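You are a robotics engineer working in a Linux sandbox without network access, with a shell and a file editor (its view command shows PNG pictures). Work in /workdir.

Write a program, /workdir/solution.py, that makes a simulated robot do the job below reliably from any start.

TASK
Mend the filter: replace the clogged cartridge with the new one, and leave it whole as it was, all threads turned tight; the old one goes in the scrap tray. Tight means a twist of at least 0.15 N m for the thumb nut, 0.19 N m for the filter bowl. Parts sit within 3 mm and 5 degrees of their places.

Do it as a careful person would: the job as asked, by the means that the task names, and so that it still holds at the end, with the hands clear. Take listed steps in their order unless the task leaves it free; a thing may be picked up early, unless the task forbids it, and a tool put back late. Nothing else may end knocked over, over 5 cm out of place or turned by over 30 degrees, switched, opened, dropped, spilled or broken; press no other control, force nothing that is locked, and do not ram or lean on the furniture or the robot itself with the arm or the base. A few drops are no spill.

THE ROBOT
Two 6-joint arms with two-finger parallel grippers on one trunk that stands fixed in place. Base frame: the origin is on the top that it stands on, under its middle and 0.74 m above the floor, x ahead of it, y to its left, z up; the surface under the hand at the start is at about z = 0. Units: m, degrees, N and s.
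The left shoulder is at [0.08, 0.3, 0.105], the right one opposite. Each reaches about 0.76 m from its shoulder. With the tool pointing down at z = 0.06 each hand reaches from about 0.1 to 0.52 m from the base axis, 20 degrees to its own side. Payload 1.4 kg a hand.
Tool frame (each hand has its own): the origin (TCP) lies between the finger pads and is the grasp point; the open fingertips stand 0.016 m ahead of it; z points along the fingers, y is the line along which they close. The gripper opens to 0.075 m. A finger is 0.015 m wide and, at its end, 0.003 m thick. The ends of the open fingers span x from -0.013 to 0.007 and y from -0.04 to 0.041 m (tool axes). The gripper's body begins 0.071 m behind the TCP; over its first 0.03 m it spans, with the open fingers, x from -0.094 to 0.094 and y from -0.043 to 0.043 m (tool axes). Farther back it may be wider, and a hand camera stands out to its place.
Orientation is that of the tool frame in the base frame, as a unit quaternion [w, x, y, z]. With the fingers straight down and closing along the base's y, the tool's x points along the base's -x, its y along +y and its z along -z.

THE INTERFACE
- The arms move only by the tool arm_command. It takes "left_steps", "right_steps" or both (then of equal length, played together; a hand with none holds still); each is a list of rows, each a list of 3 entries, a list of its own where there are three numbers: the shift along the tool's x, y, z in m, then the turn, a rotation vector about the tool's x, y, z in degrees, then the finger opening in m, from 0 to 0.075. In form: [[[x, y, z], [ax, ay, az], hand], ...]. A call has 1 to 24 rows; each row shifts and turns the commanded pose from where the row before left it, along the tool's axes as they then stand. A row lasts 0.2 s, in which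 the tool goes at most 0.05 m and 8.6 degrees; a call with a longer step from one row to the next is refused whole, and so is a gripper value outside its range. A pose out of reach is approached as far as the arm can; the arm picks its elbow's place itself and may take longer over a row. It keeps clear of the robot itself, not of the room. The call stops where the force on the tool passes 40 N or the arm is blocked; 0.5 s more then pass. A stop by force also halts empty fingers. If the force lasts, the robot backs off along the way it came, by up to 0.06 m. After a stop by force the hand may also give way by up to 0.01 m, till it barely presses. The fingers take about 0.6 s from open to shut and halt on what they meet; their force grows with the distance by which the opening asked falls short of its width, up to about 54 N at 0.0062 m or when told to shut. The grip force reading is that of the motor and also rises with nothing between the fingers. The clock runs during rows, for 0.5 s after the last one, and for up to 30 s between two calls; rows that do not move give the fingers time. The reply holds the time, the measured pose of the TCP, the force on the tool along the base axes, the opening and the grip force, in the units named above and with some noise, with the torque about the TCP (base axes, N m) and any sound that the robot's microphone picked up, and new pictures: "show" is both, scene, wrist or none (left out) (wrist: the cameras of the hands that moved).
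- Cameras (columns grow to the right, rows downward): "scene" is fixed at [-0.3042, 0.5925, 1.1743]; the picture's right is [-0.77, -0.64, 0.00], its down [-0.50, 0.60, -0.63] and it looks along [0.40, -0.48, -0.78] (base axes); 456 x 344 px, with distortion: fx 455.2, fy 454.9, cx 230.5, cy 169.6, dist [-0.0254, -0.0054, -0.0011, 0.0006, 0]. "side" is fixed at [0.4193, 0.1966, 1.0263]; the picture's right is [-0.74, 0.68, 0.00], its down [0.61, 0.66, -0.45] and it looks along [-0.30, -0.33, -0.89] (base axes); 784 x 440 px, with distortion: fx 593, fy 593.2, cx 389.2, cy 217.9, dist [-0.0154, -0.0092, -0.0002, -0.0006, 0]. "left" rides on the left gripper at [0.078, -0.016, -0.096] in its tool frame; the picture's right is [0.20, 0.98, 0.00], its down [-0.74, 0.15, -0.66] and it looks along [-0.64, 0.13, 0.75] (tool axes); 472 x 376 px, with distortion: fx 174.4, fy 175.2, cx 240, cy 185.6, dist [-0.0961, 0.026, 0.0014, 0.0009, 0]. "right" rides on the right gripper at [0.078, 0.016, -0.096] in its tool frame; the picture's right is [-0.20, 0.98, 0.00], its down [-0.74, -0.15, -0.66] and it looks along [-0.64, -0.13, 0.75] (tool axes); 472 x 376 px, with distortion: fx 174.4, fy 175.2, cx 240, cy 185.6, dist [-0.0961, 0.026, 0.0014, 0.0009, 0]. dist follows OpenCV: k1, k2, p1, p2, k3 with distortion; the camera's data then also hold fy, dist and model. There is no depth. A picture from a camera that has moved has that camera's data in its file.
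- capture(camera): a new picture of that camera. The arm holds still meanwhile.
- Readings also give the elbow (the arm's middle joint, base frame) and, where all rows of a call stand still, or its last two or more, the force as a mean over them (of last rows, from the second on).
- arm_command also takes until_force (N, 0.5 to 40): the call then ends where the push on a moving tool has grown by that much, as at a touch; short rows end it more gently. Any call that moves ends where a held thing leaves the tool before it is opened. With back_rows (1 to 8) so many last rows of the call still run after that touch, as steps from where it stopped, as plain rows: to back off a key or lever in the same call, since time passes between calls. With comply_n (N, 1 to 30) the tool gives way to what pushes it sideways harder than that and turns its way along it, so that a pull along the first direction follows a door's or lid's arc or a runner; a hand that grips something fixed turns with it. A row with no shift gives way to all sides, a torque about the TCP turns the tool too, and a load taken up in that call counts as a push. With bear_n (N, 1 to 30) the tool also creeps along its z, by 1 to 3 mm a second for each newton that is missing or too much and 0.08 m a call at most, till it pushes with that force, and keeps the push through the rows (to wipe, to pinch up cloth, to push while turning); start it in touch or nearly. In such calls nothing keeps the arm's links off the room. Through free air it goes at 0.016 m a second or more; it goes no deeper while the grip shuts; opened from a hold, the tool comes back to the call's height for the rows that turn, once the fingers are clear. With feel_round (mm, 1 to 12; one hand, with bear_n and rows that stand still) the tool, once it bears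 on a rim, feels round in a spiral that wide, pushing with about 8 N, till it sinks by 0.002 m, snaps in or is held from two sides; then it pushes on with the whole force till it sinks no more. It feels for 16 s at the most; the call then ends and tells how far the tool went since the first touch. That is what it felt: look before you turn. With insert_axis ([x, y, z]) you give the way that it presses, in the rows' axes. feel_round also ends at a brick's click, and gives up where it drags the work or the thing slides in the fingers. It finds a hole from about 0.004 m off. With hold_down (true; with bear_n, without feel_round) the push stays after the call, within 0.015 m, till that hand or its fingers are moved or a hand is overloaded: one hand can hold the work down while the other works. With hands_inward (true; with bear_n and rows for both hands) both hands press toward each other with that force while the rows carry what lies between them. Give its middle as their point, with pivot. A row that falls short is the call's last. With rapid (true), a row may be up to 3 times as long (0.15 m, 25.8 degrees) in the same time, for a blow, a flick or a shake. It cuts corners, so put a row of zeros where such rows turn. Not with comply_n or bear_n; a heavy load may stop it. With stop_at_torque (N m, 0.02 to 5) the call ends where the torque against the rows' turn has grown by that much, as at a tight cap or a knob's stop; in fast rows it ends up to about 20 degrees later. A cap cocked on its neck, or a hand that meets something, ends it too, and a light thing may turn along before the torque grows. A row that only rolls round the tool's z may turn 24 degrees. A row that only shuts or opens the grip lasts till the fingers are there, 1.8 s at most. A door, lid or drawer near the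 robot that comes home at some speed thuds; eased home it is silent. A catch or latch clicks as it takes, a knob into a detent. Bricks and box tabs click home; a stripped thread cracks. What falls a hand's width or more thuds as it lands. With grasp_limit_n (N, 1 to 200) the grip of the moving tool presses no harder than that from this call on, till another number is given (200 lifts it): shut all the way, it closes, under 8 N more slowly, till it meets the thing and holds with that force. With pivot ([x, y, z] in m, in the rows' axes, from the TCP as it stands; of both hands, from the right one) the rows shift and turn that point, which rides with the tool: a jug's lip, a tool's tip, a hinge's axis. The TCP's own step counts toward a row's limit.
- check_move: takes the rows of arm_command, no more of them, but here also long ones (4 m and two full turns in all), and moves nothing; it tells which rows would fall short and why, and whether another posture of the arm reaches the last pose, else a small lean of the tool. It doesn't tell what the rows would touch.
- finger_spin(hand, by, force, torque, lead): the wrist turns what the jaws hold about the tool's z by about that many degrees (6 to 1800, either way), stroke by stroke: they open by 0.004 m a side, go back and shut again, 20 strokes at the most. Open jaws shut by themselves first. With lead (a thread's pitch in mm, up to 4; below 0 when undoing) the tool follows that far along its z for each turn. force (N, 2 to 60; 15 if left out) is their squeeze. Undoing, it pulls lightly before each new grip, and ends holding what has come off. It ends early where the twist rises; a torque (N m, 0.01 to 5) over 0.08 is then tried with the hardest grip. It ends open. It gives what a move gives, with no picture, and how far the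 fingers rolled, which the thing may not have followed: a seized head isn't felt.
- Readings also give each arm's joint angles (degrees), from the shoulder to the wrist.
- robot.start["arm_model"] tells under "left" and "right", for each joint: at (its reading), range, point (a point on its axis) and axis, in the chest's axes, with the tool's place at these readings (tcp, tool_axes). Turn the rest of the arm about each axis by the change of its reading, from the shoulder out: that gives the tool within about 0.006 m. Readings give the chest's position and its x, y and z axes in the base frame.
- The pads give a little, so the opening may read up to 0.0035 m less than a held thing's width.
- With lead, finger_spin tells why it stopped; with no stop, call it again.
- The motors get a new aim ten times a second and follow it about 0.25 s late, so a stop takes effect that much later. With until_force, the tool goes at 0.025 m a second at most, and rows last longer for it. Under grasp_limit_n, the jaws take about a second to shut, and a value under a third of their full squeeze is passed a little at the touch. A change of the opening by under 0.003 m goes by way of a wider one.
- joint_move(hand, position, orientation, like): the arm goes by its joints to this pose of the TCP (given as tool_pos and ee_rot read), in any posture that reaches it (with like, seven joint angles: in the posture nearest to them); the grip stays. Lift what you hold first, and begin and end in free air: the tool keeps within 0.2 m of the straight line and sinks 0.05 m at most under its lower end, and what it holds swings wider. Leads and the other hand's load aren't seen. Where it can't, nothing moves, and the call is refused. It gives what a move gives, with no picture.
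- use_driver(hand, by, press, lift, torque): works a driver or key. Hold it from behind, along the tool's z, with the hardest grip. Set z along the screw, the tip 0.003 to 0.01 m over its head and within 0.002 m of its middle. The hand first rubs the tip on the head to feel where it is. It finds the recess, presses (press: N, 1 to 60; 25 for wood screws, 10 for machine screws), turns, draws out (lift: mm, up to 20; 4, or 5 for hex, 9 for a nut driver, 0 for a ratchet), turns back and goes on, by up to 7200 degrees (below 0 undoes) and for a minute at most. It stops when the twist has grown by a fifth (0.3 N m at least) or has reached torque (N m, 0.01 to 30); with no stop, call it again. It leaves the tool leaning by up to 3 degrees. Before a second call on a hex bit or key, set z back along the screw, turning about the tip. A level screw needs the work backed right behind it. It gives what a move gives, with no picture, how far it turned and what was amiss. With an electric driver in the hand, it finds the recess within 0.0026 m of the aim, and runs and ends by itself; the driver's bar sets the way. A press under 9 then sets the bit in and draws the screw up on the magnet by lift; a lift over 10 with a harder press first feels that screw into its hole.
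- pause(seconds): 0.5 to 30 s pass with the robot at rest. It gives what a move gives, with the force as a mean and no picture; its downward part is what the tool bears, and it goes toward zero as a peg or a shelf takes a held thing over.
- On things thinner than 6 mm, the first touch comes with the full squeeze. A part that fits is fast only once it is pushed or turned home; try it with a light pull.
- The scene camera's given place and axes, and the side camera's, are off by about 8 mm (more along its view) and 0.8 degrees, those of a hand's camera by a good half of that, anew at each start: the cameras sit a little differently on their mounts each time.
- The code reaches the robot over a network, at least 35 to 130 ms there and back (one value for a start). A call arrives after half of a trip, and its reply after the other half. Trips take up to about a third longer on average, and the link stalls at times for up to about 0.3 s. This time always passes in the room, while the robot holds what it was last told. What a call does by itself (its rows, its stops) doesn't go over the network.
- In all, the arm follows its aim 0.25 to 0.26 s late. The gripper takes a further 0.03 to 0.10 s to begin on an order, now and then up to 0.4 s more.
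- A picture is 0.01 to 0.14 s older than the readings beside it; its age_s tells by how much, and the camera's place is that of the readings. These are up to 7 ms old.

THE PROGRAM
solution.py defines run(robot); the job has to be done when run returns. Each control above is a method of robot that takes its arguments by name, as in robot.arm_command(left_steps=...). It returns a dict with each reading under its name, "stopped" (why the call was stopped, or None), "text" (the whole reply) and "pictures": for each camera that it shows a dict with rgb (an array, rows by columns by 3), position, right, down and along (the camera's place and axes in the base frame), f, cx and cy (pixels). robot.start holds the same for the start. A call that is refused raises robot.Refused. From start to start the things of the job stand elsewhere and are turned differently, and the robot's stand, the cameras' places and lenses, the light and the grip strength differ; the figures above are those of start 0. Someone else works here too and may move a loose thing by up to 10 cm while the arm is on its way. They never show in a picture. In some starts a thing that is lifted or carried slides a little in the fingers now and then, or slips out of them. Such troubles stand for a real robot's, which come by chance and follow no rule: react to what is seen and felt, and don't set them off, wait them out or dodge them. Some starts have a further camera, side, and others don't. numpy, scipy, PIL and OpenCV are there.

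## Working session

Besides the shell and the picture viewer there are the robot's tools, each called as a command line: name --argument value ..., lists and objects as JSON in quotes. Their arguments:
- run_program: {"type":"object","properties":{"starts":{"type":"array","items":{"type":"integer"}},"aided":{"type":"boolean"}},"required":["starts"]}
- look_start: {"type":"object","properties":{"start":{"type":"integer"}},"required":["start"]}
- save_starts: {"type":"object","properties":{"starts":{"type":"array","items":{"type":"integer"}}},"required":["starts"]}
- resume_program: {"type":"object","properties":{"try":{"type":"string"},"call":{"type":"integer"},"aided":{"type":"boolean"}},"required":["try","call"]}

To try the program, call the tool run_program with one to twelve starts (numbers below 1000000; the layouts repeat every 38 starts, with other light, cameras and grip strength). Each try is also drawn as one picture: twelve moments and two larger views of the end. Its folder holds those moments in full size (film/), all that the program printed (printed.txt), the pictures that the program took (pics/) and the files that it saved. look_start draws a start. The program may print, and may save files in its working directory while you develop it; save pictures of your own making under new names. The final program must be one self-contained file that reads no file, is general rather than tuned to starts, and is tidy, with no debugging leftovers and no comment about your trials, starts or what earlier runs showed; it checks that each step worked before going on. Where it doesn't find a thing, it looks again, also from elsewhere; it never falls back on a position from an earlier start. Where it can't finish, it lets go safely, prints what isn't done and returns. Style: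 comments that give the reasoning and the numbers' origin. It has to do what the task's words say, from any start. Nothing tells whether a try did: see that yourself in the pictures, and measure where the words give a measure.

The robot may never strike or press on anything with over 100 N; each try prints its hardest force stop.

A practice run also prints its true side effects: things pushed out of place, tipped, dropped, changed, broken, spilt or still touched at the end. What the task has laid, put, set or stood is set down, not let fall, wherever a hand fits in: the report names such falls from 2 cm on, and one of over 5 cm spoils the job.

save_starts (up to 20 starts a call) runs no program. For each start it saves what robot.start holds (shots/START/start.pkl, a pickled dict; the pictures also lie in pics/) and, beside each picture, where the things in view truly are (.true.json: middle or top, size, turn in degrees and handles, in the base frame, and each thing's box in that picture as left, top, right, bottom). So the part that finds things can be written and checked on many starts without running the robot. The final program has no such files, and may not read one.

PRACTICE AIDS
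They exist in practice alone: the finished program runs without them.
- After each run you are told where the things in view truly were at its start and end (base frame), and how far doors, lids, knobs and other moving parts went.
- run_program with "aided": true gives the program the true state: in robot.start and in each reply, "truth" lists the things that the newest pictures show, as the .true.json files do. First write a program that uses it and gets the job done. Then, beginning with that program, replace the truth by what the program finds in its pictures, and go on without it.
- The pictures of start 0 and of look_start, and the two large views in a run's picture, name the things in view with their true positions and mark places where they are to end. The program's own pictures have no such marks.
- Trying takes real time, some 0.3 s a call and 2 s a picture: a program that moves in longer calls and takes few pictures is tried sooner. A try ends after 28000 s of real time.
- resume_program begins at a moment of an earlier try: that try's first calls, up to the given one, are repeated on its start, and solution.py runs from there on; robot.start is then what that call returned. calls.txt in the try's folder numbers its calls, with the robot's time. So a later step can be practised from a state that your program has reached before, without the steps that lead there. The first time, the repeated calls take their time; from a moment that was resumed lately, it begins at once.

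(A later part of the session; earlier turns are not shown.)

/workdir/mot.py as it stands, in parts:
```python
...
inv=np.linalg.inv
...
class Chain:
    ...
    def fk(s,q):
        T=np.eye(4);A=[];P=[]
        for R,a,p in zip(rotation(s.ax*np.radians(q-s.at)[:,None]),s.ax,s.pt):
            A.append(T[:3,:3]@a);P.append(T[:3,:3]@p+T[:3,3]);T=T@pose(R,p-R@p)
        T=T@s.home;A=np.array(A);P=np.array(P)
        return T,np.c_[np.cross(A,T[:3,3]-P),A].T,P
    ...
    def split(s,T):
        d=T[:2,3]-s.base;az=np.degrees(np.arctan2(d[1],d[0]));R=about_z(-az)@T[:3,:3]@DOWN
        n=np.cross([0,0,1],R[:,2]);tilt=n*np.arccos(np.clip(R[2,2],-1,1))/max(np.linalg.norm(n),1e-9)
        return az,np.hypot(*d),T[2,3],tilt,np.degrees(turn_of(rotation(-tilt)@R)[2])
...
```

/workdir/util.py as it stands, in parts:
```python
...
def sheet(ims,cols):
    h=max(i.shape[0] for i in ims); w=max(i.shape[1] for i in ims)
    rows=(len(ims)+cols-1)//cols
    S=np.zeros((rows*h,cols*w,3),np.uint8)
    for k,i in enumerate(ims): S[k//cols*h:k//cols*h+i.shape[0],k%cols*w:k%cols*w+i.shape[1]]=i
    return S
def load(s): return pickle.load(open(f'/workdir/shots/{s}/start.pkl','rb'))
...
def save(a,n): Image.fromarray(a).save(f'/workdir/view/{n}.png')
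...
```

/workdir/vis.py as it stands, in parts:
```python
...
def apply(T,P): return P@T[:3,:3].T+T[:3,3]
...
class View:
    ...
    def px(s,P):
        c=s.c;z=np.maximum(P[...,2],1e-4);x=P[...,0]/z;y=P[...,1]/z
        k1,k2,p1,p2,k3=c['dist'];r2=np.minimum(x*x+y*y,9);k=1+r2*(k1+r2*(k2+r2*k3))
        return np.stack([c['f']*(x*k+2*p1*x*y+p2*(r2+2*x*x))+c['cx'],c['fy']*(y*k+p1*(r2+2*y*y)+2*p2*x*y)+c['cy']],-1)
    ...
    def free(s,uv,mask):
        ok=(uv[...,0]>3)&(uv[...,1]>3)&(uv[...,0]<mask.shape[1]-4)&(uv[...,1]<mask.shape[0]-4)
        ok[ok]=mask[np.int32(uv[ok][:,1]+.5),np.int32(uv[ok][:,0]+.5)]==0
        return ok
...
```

```bash
cd /workdir && cat > ea2.py <<'EOF'
from vis import *; import pickle,sys
from scipy.optimize import minimize
from scipy.linalg import block_diag
np.set_printoptions(suppress=True,linewidth=220,precision=2)
D=pickle.load(open('efit.pkl','rb'))
def skew(p): return np.array([[0,-p[2],p[1]],[p[2],0,-p[0]],[-p[1],p[0],0]])
G=[]
for key,(c,res,F) in D.items():
    g={k:[] for k in'y N off gain sag tool base filt back Js joint jsym wide'.split()};prev=None
    J0=c.fk(c.at)[1].copy();J0[3:]=0
    for tag,q,R,x,H,qual,n,f,tq in res:
        q=np.array(q)[c.J];T,J,P=c.fk(q);B=np.kron(np.eye(2),R[:3,:3].T)
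        A=J[3:].T;cm=[(1,(P[1]+P[2])/2,1.),(2,(P[2]+P[3])/2,1.),(4,P[4],.7),(5,T[:3,3]-T[:3,2]*.1,.8)]
        tau=np.array([sum(A[j]@np.cross(p-P[j],[0,0,-9.8*m]) for k,p,m in cm if k>=j) for j in range(6)])
        Jt=B@J
        g['y'].append(x);g['N'].append(inv(H+1e-3*np.eye(6)));g['off'].append(B@(J-J0));g['gain'].append(Jt*np.radians(q-c.at))
        g['sag'].append(Jt*tau);g['tool'].append(np.eye(6));g['Js'].append(Jt);g['joint'].append(Jt)
        W=lambda o:B@np.block([[np.eye(3),-skew(T[:3,3]-o)],[np.zeros((3,3)),np.eye(3)]])
        g['base'].append(W(P[0]));g['filt'].append(W(F[:3,3]))
        g['back'].append(Jt*(np.zeros(6) if prev is None else np.clip((q-prev)/1.,-1,1)));prev=q
    G.append(g)
print(c.ax,D[1,'left'][0].ax)
KEYS=['off','joint','gain','sag','tool','base','Js']
MEAN=sys.argv[1].split(',')
def build(g,s):
    d=dict(zip(KEYS,s[:42].reshape(7,6)))
    K=block_diag(*[N*s[42]**2+(J*d['Js']**2)@J.T for N,J in zip(g['N'],g['Js'])])
    for k in KEYS[:-1]:
        A=np.concatenate(g[k])*d[k];K=K+A@A.T
    A=np.concatenate(g['filt'])*[.0002,.0002,0,0,0,.001];return K+A@A.T
def nll(ls,show=False):
    s=np.exp(ls);tot=0;n=6*len(MEAN);M=np.zeros((n,n));b=np.zeros(n)
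    for g in G:
        K=build(g,s);L=np.linalg.cholesky(K);y=np.linalg.solve(L,np.concatenate(g['y']))
        A=np.linalg.solve(L,np.concatenate([np.concatenate(g[k]) for k in MEAN],1));M+=A.T@A;b+=A.T@y
        tot+=.5*y@y+np.log(np.diag(L)).sum()
    mu=np.linalg.solve(M+np.eye(n)*3000,b)
    if show:
        for k,v,e in zip(MEAN,mu.reshape(-1,6),np.sqrt(np.diag(inv(M+3000*np.eye(n)))).reshape(-1,6)): print('mean',k,fmt(k,v),'+-',fmt(k,e))
    return tot-.5*mu@b
fmt=lambda k,v:np.r_[v[:3]*1000,np.degrees(v[3:])] if k in('tool','base') else np.degrees(v)
s0=np.r_[[.005]*3,[.03]*3,[.005]*6,[.005]*6,[.001]*6,[.0005]*3,[.003]*3,[.001]*3,[.003]*3,[.002]*6,.5]
o=minimize(nll,np.log(s0),method='L-BFGS-B',bounds=[(-12,1)]*43,options=dict(maxiter=50));s=np.exp(o.x);print(o.fun,nll(np.log(s0)))
for k,v in zip(KEYS,s[:42].reshape(7,6)): print(k,fmt(k,v))
print(s[42]);nll(o.x,True)
EOF
export OMP_NUM_THREADS=1; python ea2.py sag,tool,base,joint,gain,back > a.txt & python ea2.py tool,base,joint > b.txt; wait; cat a.txt; tail -12 b.txt
```

```text
[[ 0.    0.    1.  ]
 [-0.01  1.    0.  ]
 [-0.01  1.    0.  ]
 [-0.01  1.    0.  ]
 [-1.   -0.01  0.03]
 [-0.03  0.01 -1.  ]] [[ 0.    0.   -1.  ]
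 [ 0.01  1.    0.  ]
 [ 0.01  1.    0.  ]
 [ 0.01  1.    0.  ]
 [ 1.   -0.01  0.  ]
 [-0.    0.01  1.  ]]
-7232.587703151617 -7006.682443955326
off [0.33 0.   0.56 2.67 1.11 1.74]
joint [0.03 0.01 0.   0.18 0.22 1.03]
gain [0.   0.01 0.   0.01 0.28 0.  ]
sag [0.06 0.   0.   0.03 0.03 0.06]
tool [0.01 0.01 0.35 0.13 0.23 0.06]
base [0.07 0.17 0.03 0.21 0.09 0.12]
Js [0.06 0.12 0.   0.05 0.07 0.  ]
0.6580410254797828
mean sag [ 0.    0.06 -0.07  0.63  1.18  1.14] +- [1.05 0.04 0.08 0.12 0.17 0.76]
mean tool [ 2.05  0.32  4.11 -0.03 -0.43  0.36] +- [0.21 0.3  1.44 0.04 0.08 0.38]
mean base [-0.68 -0.4  -1.38  0.01 -1.01  0.04] +- [2.   0.51 1.39 0.05 0.05 0.08]
mean joint [-0.19  0.5  -1.11  0.76  0.16 -0.28] +- [0.08 0.35 0.59 0.55 0.15 0.37]
mean gain [ 0.16 -0.02  0.33 -0.35  0.96  0.02] +- [0.05 0.31 0.05 0.22 0.95 0.01]
mean back [-0.13 -0.03  0.   -0.01  0.02 -0.04] +- [0.01 0.01 0.01 0.01 0.02 0.01]
-7093.22664691475 -6907.566344718385
off [0.32 0.01 0.35 2.57 1.06 1.77]
joint [0.03 0.   0.   0.14 0.23 0.93]
gain [0.02 0.01 0.13 0.03 0.31 0.05]
sag [0.06 0.   0.   0.1  0.31 0.06]
tool [0.01 0.01 0.07 0.12 0.21 0.05]
base [0.06 0.11 0.02 0.23 0.1  0.06]
Js [0.11 0.13 0.   0.05 0.05 0.06]
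0.7064581643847694
mean tool [ 1.24  0.32 -5.65 -0.03 -0.67  0.37] +- [0.1  0.3  0.52 0.04 0.06 0.38]
mean base [-0.48 -0.48 -7.53  0.01 -1.09  0.06] +- [1.9  0.51 0.68 0.05 0.05 0.08]
mean joint [-0.12  0.95 -0.54  0.19  0.06 -0.3 ] +- [0.07 0.07 0.16 0.46 0.14 0.36]
```

```bash
cd /workdir && cat > ea4.py <<'EOF'
from vis import *; import pickle,sys
from scipy.linalg import block_diag
np.set_printoptions(suppress=True,linewidth=220,precision=2)
D=pickle.load(open('efit.pkl','rb'))
def skew(p): return np.array([[0,-p[2],p[1]],[p[2],0,-p[0]],[-p[1],p[0],0]])
G=[]
for key,(c,res,F) in D.items():
    g={k:[] for k in'y N off sag tool base joint'.split()}
    J0=c.fk(c.at)[1].copy();J0[3:]=0
    for tag,q,R,x,H,qual,n,f,tq in res:
        q=np.array(q)[c.J];T,J,P=c.fk(q);B=np.kron(np.eye(2),R[:3,:3].T)
        tau=J.T@np.r_[0,0,-10,np.cross(-T[:3,2]*.1,[0,0,-10])]
        Jt=B@J
        g['y'].append(x);g['N'].append(inv(H+1e-3*np.eye(6)));g['off'].append(B@(J-J0))
        g['sag'].append(Jt*tau);g['tool'].append(np.eye(6));g['joint'].append(Jt)
        W=lambda o:B@np.block([[np.eye(3),-skew(T[:3,3]-o)],[np.zeros((3,3)),np.eye(3)]])
        g['base'].append(W(P[0]))
    G.append(g)
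def test(feats):
    n=len(feats);M=np.zeros((n,n));b=np.zeros(n);S=[]
    for g in G:
        N=block_diag(*[N*.66**2+(J*np.radians([.08,.12,.05,.06,.07,.03])**2)@J.T for N,J in zip(g['N'],g['joint'])])
        A=np.c_[np.concatenate(g['off'])*np.radians([.35,.3,.55,2.7,1.1,2]),np.concatenate(g['tool'])*np.r_[.0003,.001,.0005,.002,.004,.002]]
        K=N+A@A.T;F=np.array([np.concatenate(g[k])[:,i] for k,i in feats]).T.reshape(len(K),n);y=np.concatenate(g['y']);W=inv(K)
        M+=F.T@W@F;b+=F.T@W@y;S.append((N,A,K,F,y,W))
    mu=np.linalg.solve(M,b) if n else np.zeros(0);chi=0;E=[]
    for N,A,K,F,y,W in S:
        r=y-F@mu;chi+=r@W@r
        if len(y)>40: E.append((r[18:]-K[18:,:18]@np.linalg.solve(K[:18,:18],r[:18])).reshape(-1,6)[:6])
    E=np.concatenate(E)
    print(round(chi),'pred rms',np.sqrt((E**2).mean(0))*[1000,1000,1000,57,57,57],[(k,i,round(float(m*(1000 if k in('tool','base') and i<3 else 57.3)),2)) for (k,i),m in zip(feats,mu)])
    return chi
allf=[(k,i) for k in('sag','tool','base','joint') for i in range(6) if (k,i)!=('sag',0)]
f=[];test(f)
import io,contextlib
for it in range(9):
    with contextlib.redirect_stdout(io.StringIO()): sc=[(test(f+[a]),a) for a in allf if a not in f]
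    f.append(min(sc)[1]);test(f)
EOF
OMP_NUM_THREADS=1 python ea4.py
```

```text
2838 pred rms [2.   1.28 1.42 0.47 0.83 0.22] []
2685 pred rms [1.91 1.33 1.77 0.52 0.83 0.2 ] [('base', 4, -0.34)]
2082 pred rms [1.81 1.32 1.08 0.37 0.81 0.19] [('base', 4, -0.85), ('sag', 1, 0.25)]
2010 pred rms [2.04 1.37 1.05 0.37 0.74 0.19] [('base', 4, -0.85), ('sag', 1, 0.24), ('sag', 4, 0.39)]
1908 pred rms [1.5  1.21 1.07 0.4  0.7  0.19] [('base', 4, -0.8), ('sag', 1, 0.23), ('sag', 4, 0.55), ('tool', 0, 1.25)]
1667 pred rms [1.43 1.13 1.09 0.34 0.58 0.19] [('base', 4, -0.84), ('sag', 1, 0.21), ('sag', 4, 1.15), ('tool', 0, 2.37), ('sag', 3, 0.72)]
1606 pred rms [1.38 1.25 1.09 0.37 0.57 0.19] [('base', 4, -0.97), ('sag', 1, 0.13), ('sag', 4, 1.3), ('tool', 0, 2.66), ('sag', 3, 0.88), ('tool', 2, 1.96)]
1584 pred rms [1.35 1.25 1.09 0.37 0.57 0.17] [('base', 4, -0.97), ('sag', 1, 0.13), ('sag', 4, 1.27), ('tool', 0, 2.71), ('sag', 3, 0.88), ('tool', 2, 1.97), ('sag', 5, 3.82)]
1564 pred rms [1.35 1.19 1.08 0.31 0.53 0.17] [('base', 4, -0.94), ('sag', 1, 0.13), ('sag', 4, 1.2), ('tool', 0, 2.71), ('sag', 3, 0.85), ('tool', 2, 1.97), ('sag', 5, 3.94), ('tool', 4, -0.28)]
1552 pred rms [1.33 1.15 1.1  0.32 0.53 0.17] [('base', 4, -0.98), ('sag', 1, 0.13), ('sag', 4, 1.27), ('tool', 0, 2.83), ('sag', 3, 0.91), ('tool', 2, 2.48), ('sag', 5, 3.94), ('tool', 4, -0.25), ('sag', 2, -0.05)]
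```

```bash
cd /workdir && python -c "
from util import *
ims=[]
for s in (1,2,4,5,6,9,21,27,30,31,36,37):
    st,L=pickle.load(open(f'runs/014_start{s}/log.pkl','rb'))
    ims+=[r['pictures'][sd]['rgb'] for sd,tag,T,r in L if tag=='survey']
save(sheet(ims[:12],4),'a');save(sheet(ims[12:],4),'b')
"
```

```text
(no output)
```

View /workdir/view/a.png

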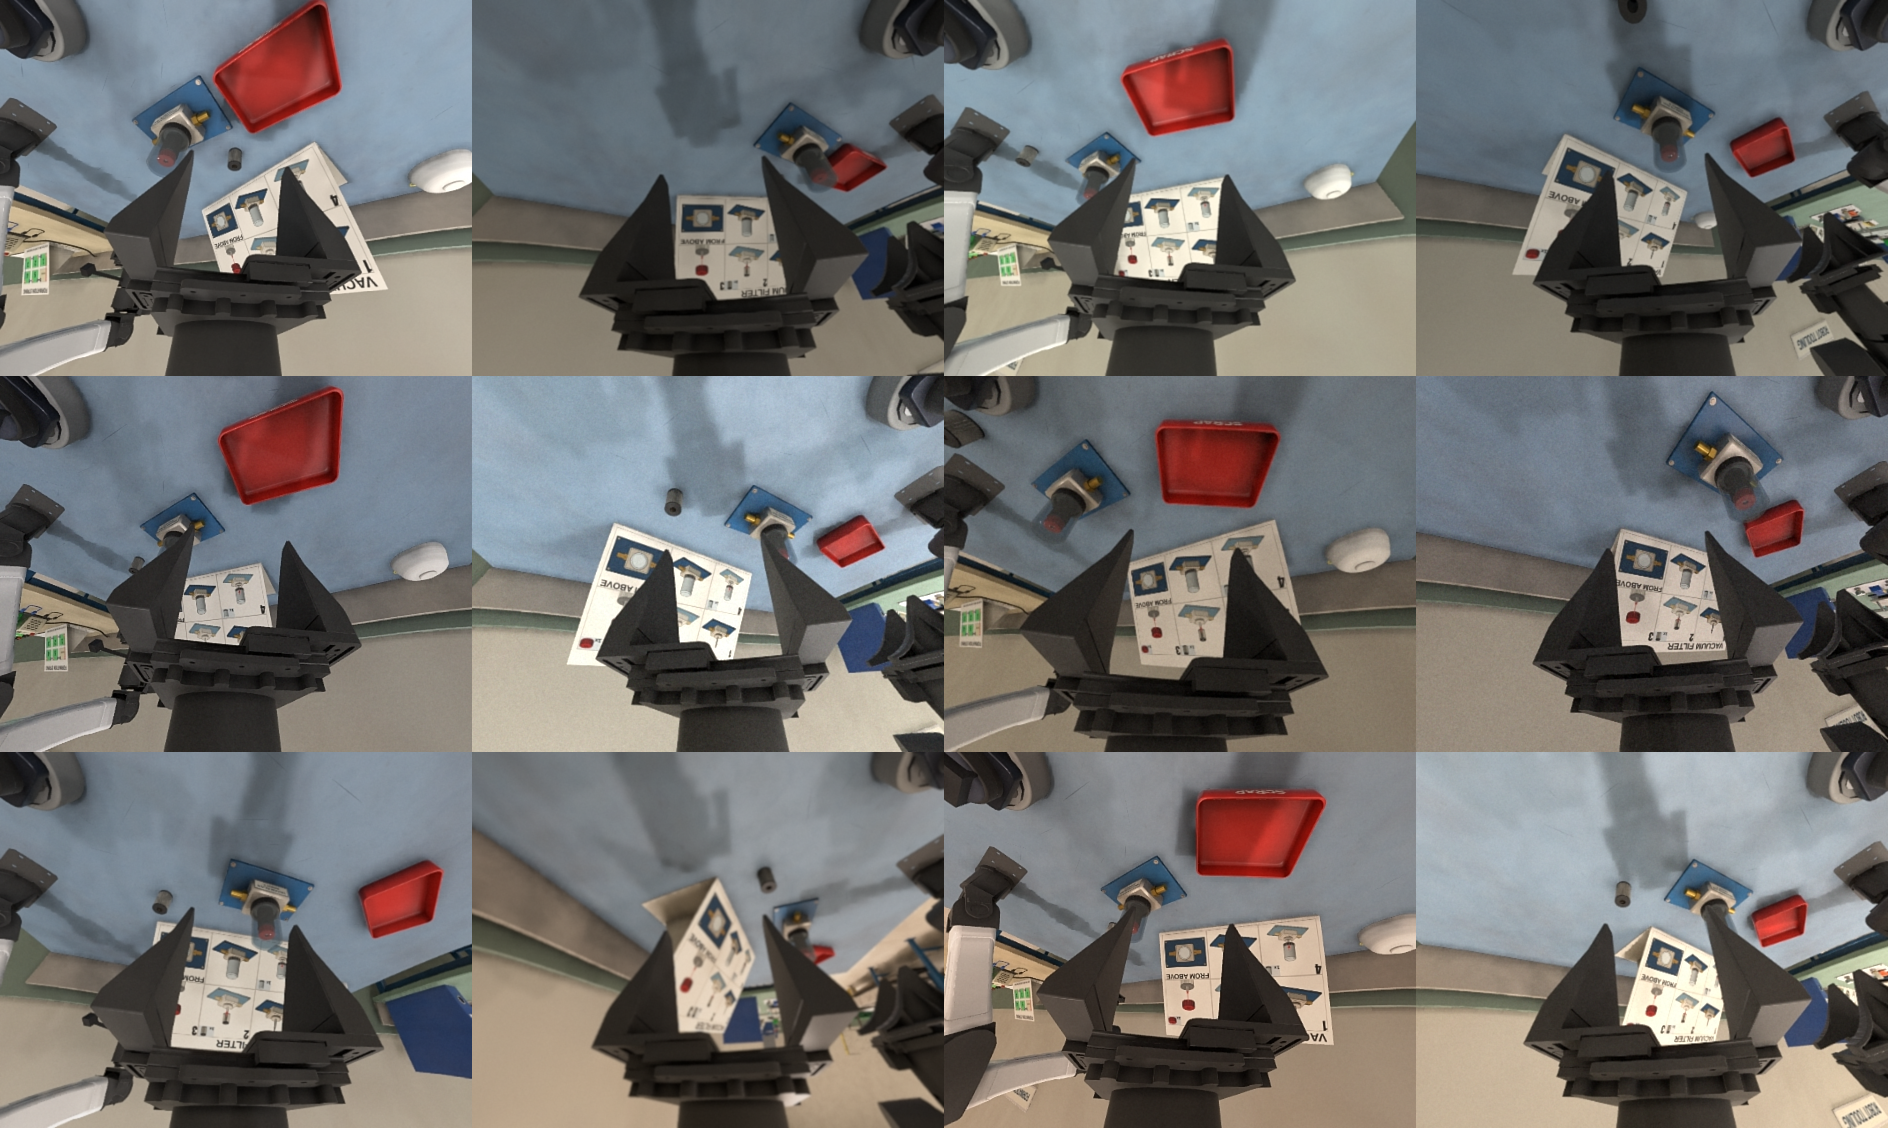

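```bash
cd /workdir && ls runs; python -c "
from util import *
import glob
ims=[];k=0
for d in sorted(glob.glob('runs/0*_start0')):
    try: L=pickle.load(open(d+'/log.pkl','rb'))
    except Exception as e: continue
    if d<'runs/006': continue
    for i,(tag,p,R,r) in enumerate(L):
        if r.get('pictures') and 'right' in r['pictures']:
            im=r['pictures']['right']['rgb'][20:260,110:350].copy()
            cv2.putText(im,d[5:8]+':%d'%i,(2,12),0,.45,(255,255,0),1);ims.append(im)
print(len(ims));save(sheet(ims[:48],8),'a')
"
```

```text
003_start0
004_start0
005_start0
006_start0
007_start0
008_start0
009_start0
010_start0
011_start0
012_start0
013_start0
014_start1
014_start2
014_start21
014_start27
014_start30
014_start31
014_start36
014_start37
014_start4
014_start5
014_start6
014_start9
167
```

View /workdir/view/a.png

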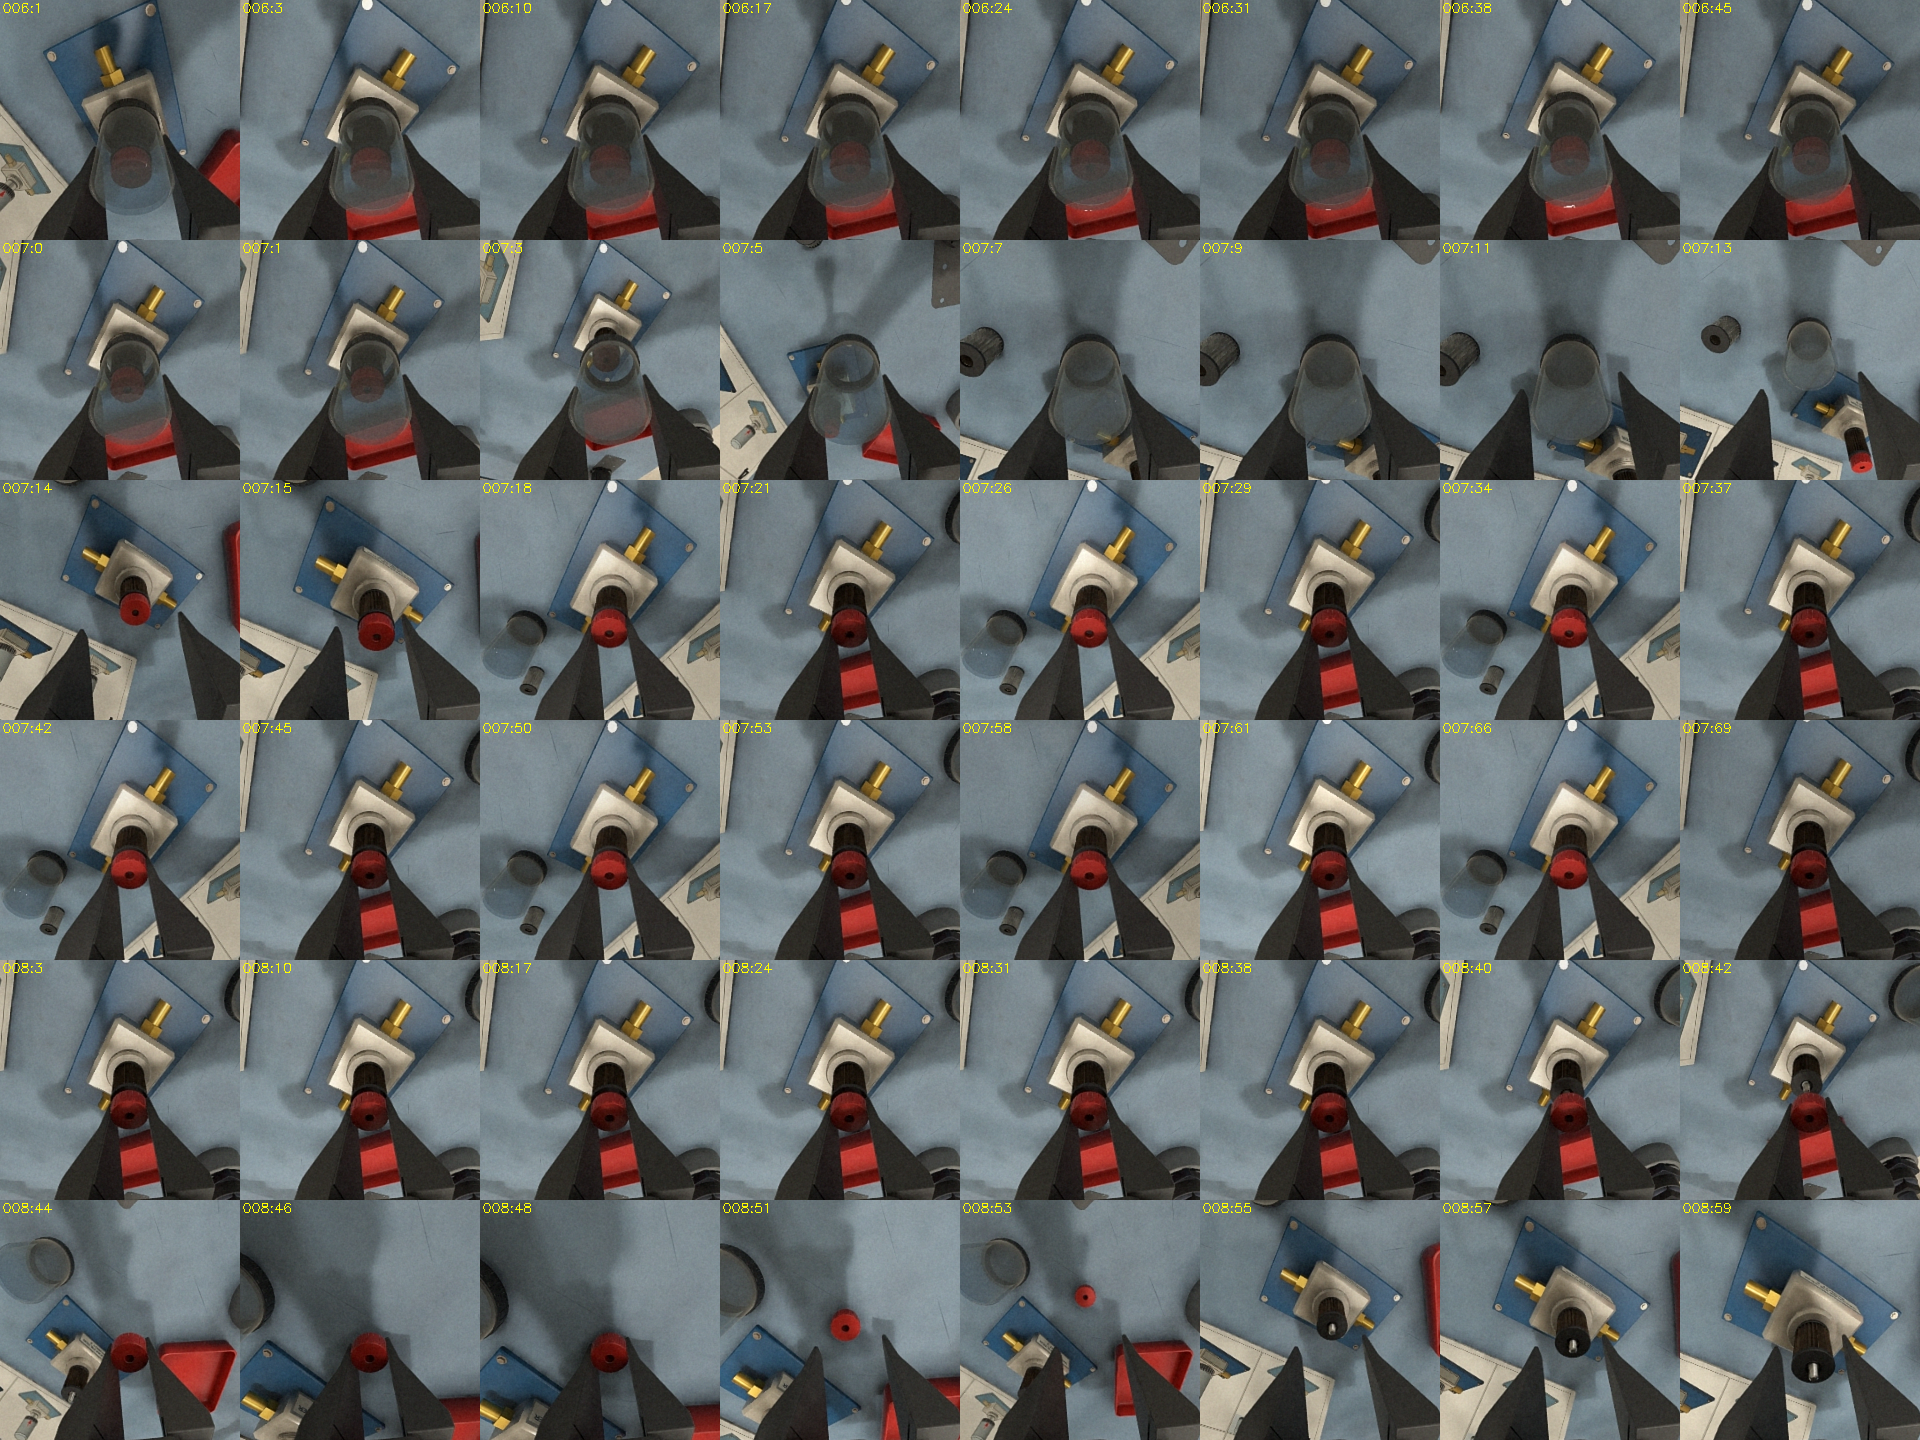

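```bash
cd /workdir && python -c "
from util import *
import glob
ims=[];k=0
for d in sorted(glob.glob('runs/0*_start0')):
    try: L=pickle.load(open(d+'/log.pkl','rb'))
    except Exception as e: continue
    if d<'runs/008': continue
    for i,(tag,p,R,r) in enumerate(L):
        if r.get('pictures') and 'right' in r['pictures'] and (d[5:8] in('009','012') or d[5:8]=='008' and i>59):
            im=r['pictures']['right']['rgb'][40:240,130:330].copy()
            cv2.putText(im,d[5:8]+':%d'%i,(2,12),0,.45,(255,255,0),1);ims.append(im)
print(len(ims));save(sheet(ims[:45],9),'a')
"
```

```text
47
```

View /workdir/view/a.png

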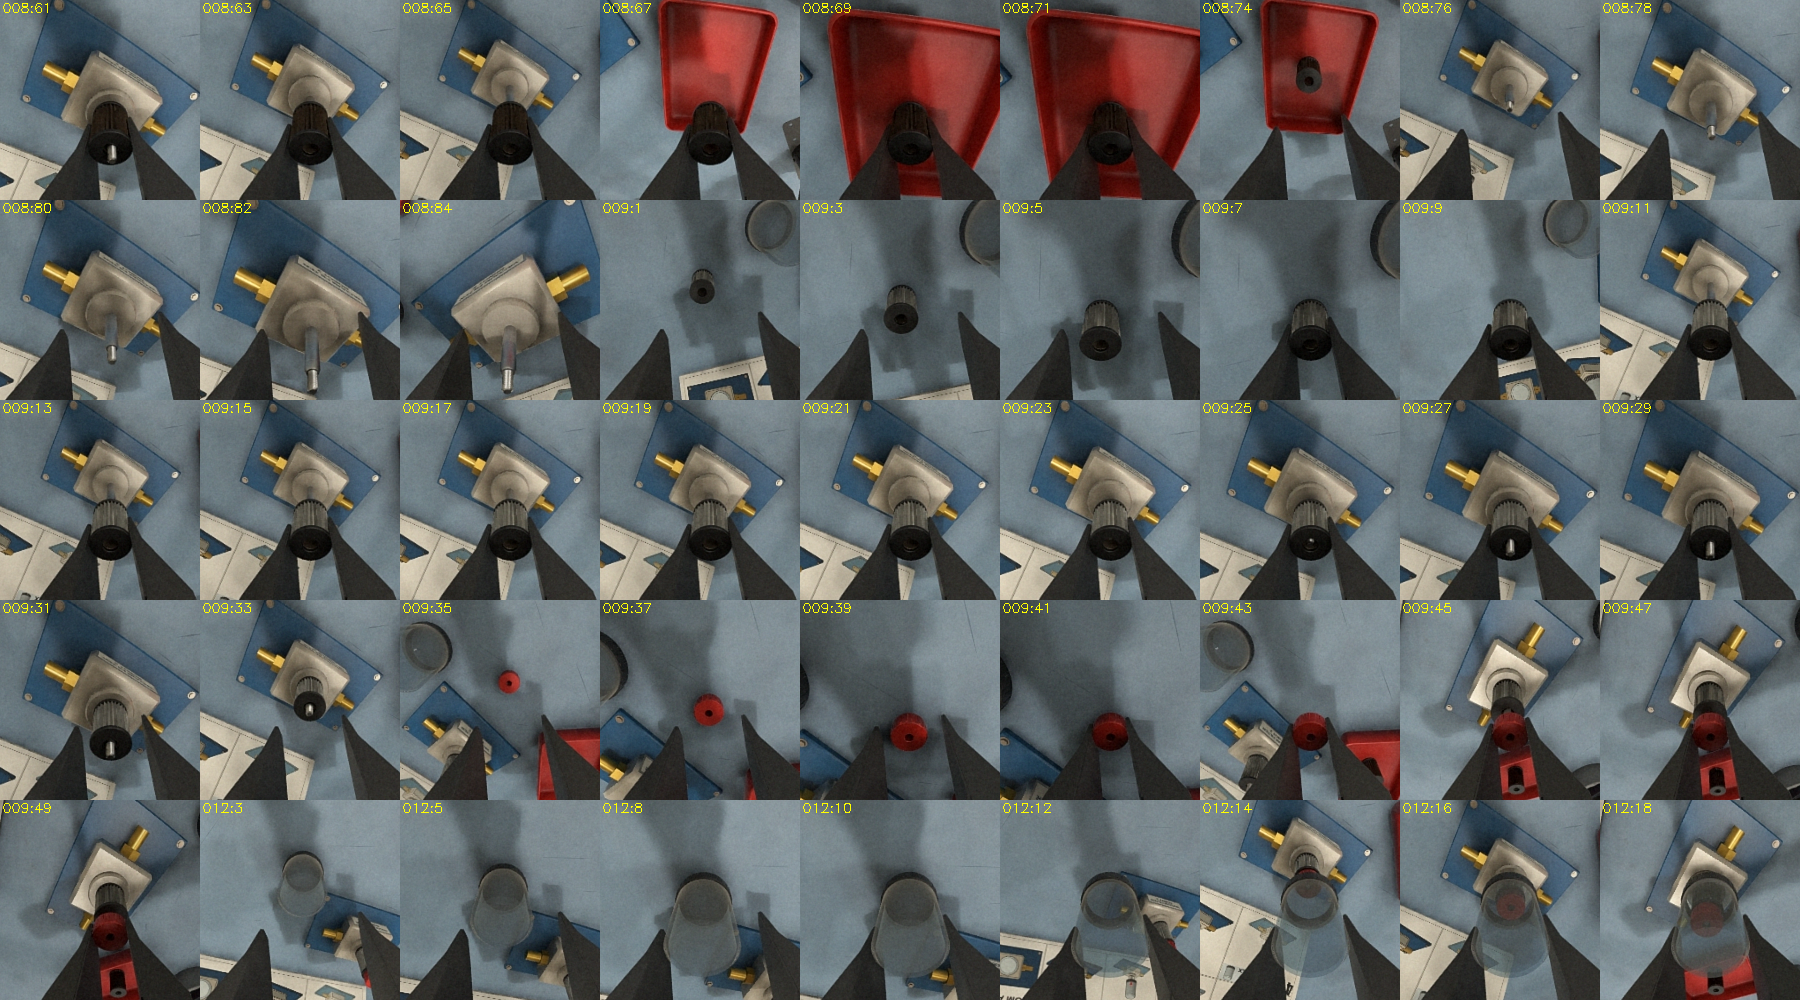

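```bash
cd /workdir && cat > col.py <<'EOF'
from vis import *; from util import *
ims=[]
def feats(c):
    v=View(c);g=np.array([[x,y,0] for x in np.arange(.1,.45,.01) for y in np.arange(-.4,.4,.01)])
    Q=apply(inv(v.T),g);uv=v.px(Q);ok=v.free(uv,v.mask)&(Q[:,2]>.02);uv=np.int32(uv[ok])
    L=np.log(cv2.GaussianBlur(v.rgb.astype(np.float32),(0,0),1)+6)
    s=L[uv[:,1],uv[:,0]];u=s[:,0]-s[:,2]
    h,e=np.histogram(u,np.arange(-1,.5,.01));h=cv2.GaussianBlur(h.astype(float)[None],(0,0),3)[0];k=np.argmax(h*(e[:-1]<-.1))
    m=np.median(s[abs(u-e[k])<.05],0);L=L-m
    return L[...,0]-L[...,2],L[...,0]-L[...,1],L.mean(2),m
for s in (1,2,4,5,6,9):
    st,L=pickle.load(open(f'runs/014_start{s}/log.pkl','rb'))
    cs=[r['pictures'][sd] for sd,tag,T,r in L if tag=='survey']+[r['pictures']['scene'] for sd,tag,T,r in L if sd=='scene']
    for c in cs:
        u,w,l,m=feats(c);print(s,np.exp(m).round(),(m[0]-m[2]).round(2))
        im=np.zeros(u.shape+(3,),np.uint8)
        im[...,0]=np.clip(u/.4,0,1)*255;im[...,2]=np.clip(-u/.4,0,1)*255;im[...,1]=np.clip(u/.4,0,1)*255*np.clip(1.5-w*2,0,1)
        ims.append(im[:250])
save(sheet(ims,3),'a')
EOF
python col.py
```

```text
1 [138. 156. 172.] -0.22
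1 [102. 113. 122.] -0.18
1 [111. 137. 154.] -0.33
2 [145. 166. 180.] -0.21
2 [110. 125. 137.] -0.22
2 [106. 123. 132.] -0.22
4 [119. 133. 148.] -0.22
4 [161. 181. 197.] -0.21
4 [120. 141. 160.] -0.29
5 [108. 117. 123.] -0.13
5 [119. 130. 143.] -0.18
5 [114. 120. 127.] -0.11
6 [125. 138. 149.] -0.18
6 [131. 137. 141.] -0.07
6 [124. 150. 165.] -0.29
9 [133. 138. 142.] -0.07
9 [173. 183. 190.] -0.09
9 [136. 142. 147.] -0.08
```

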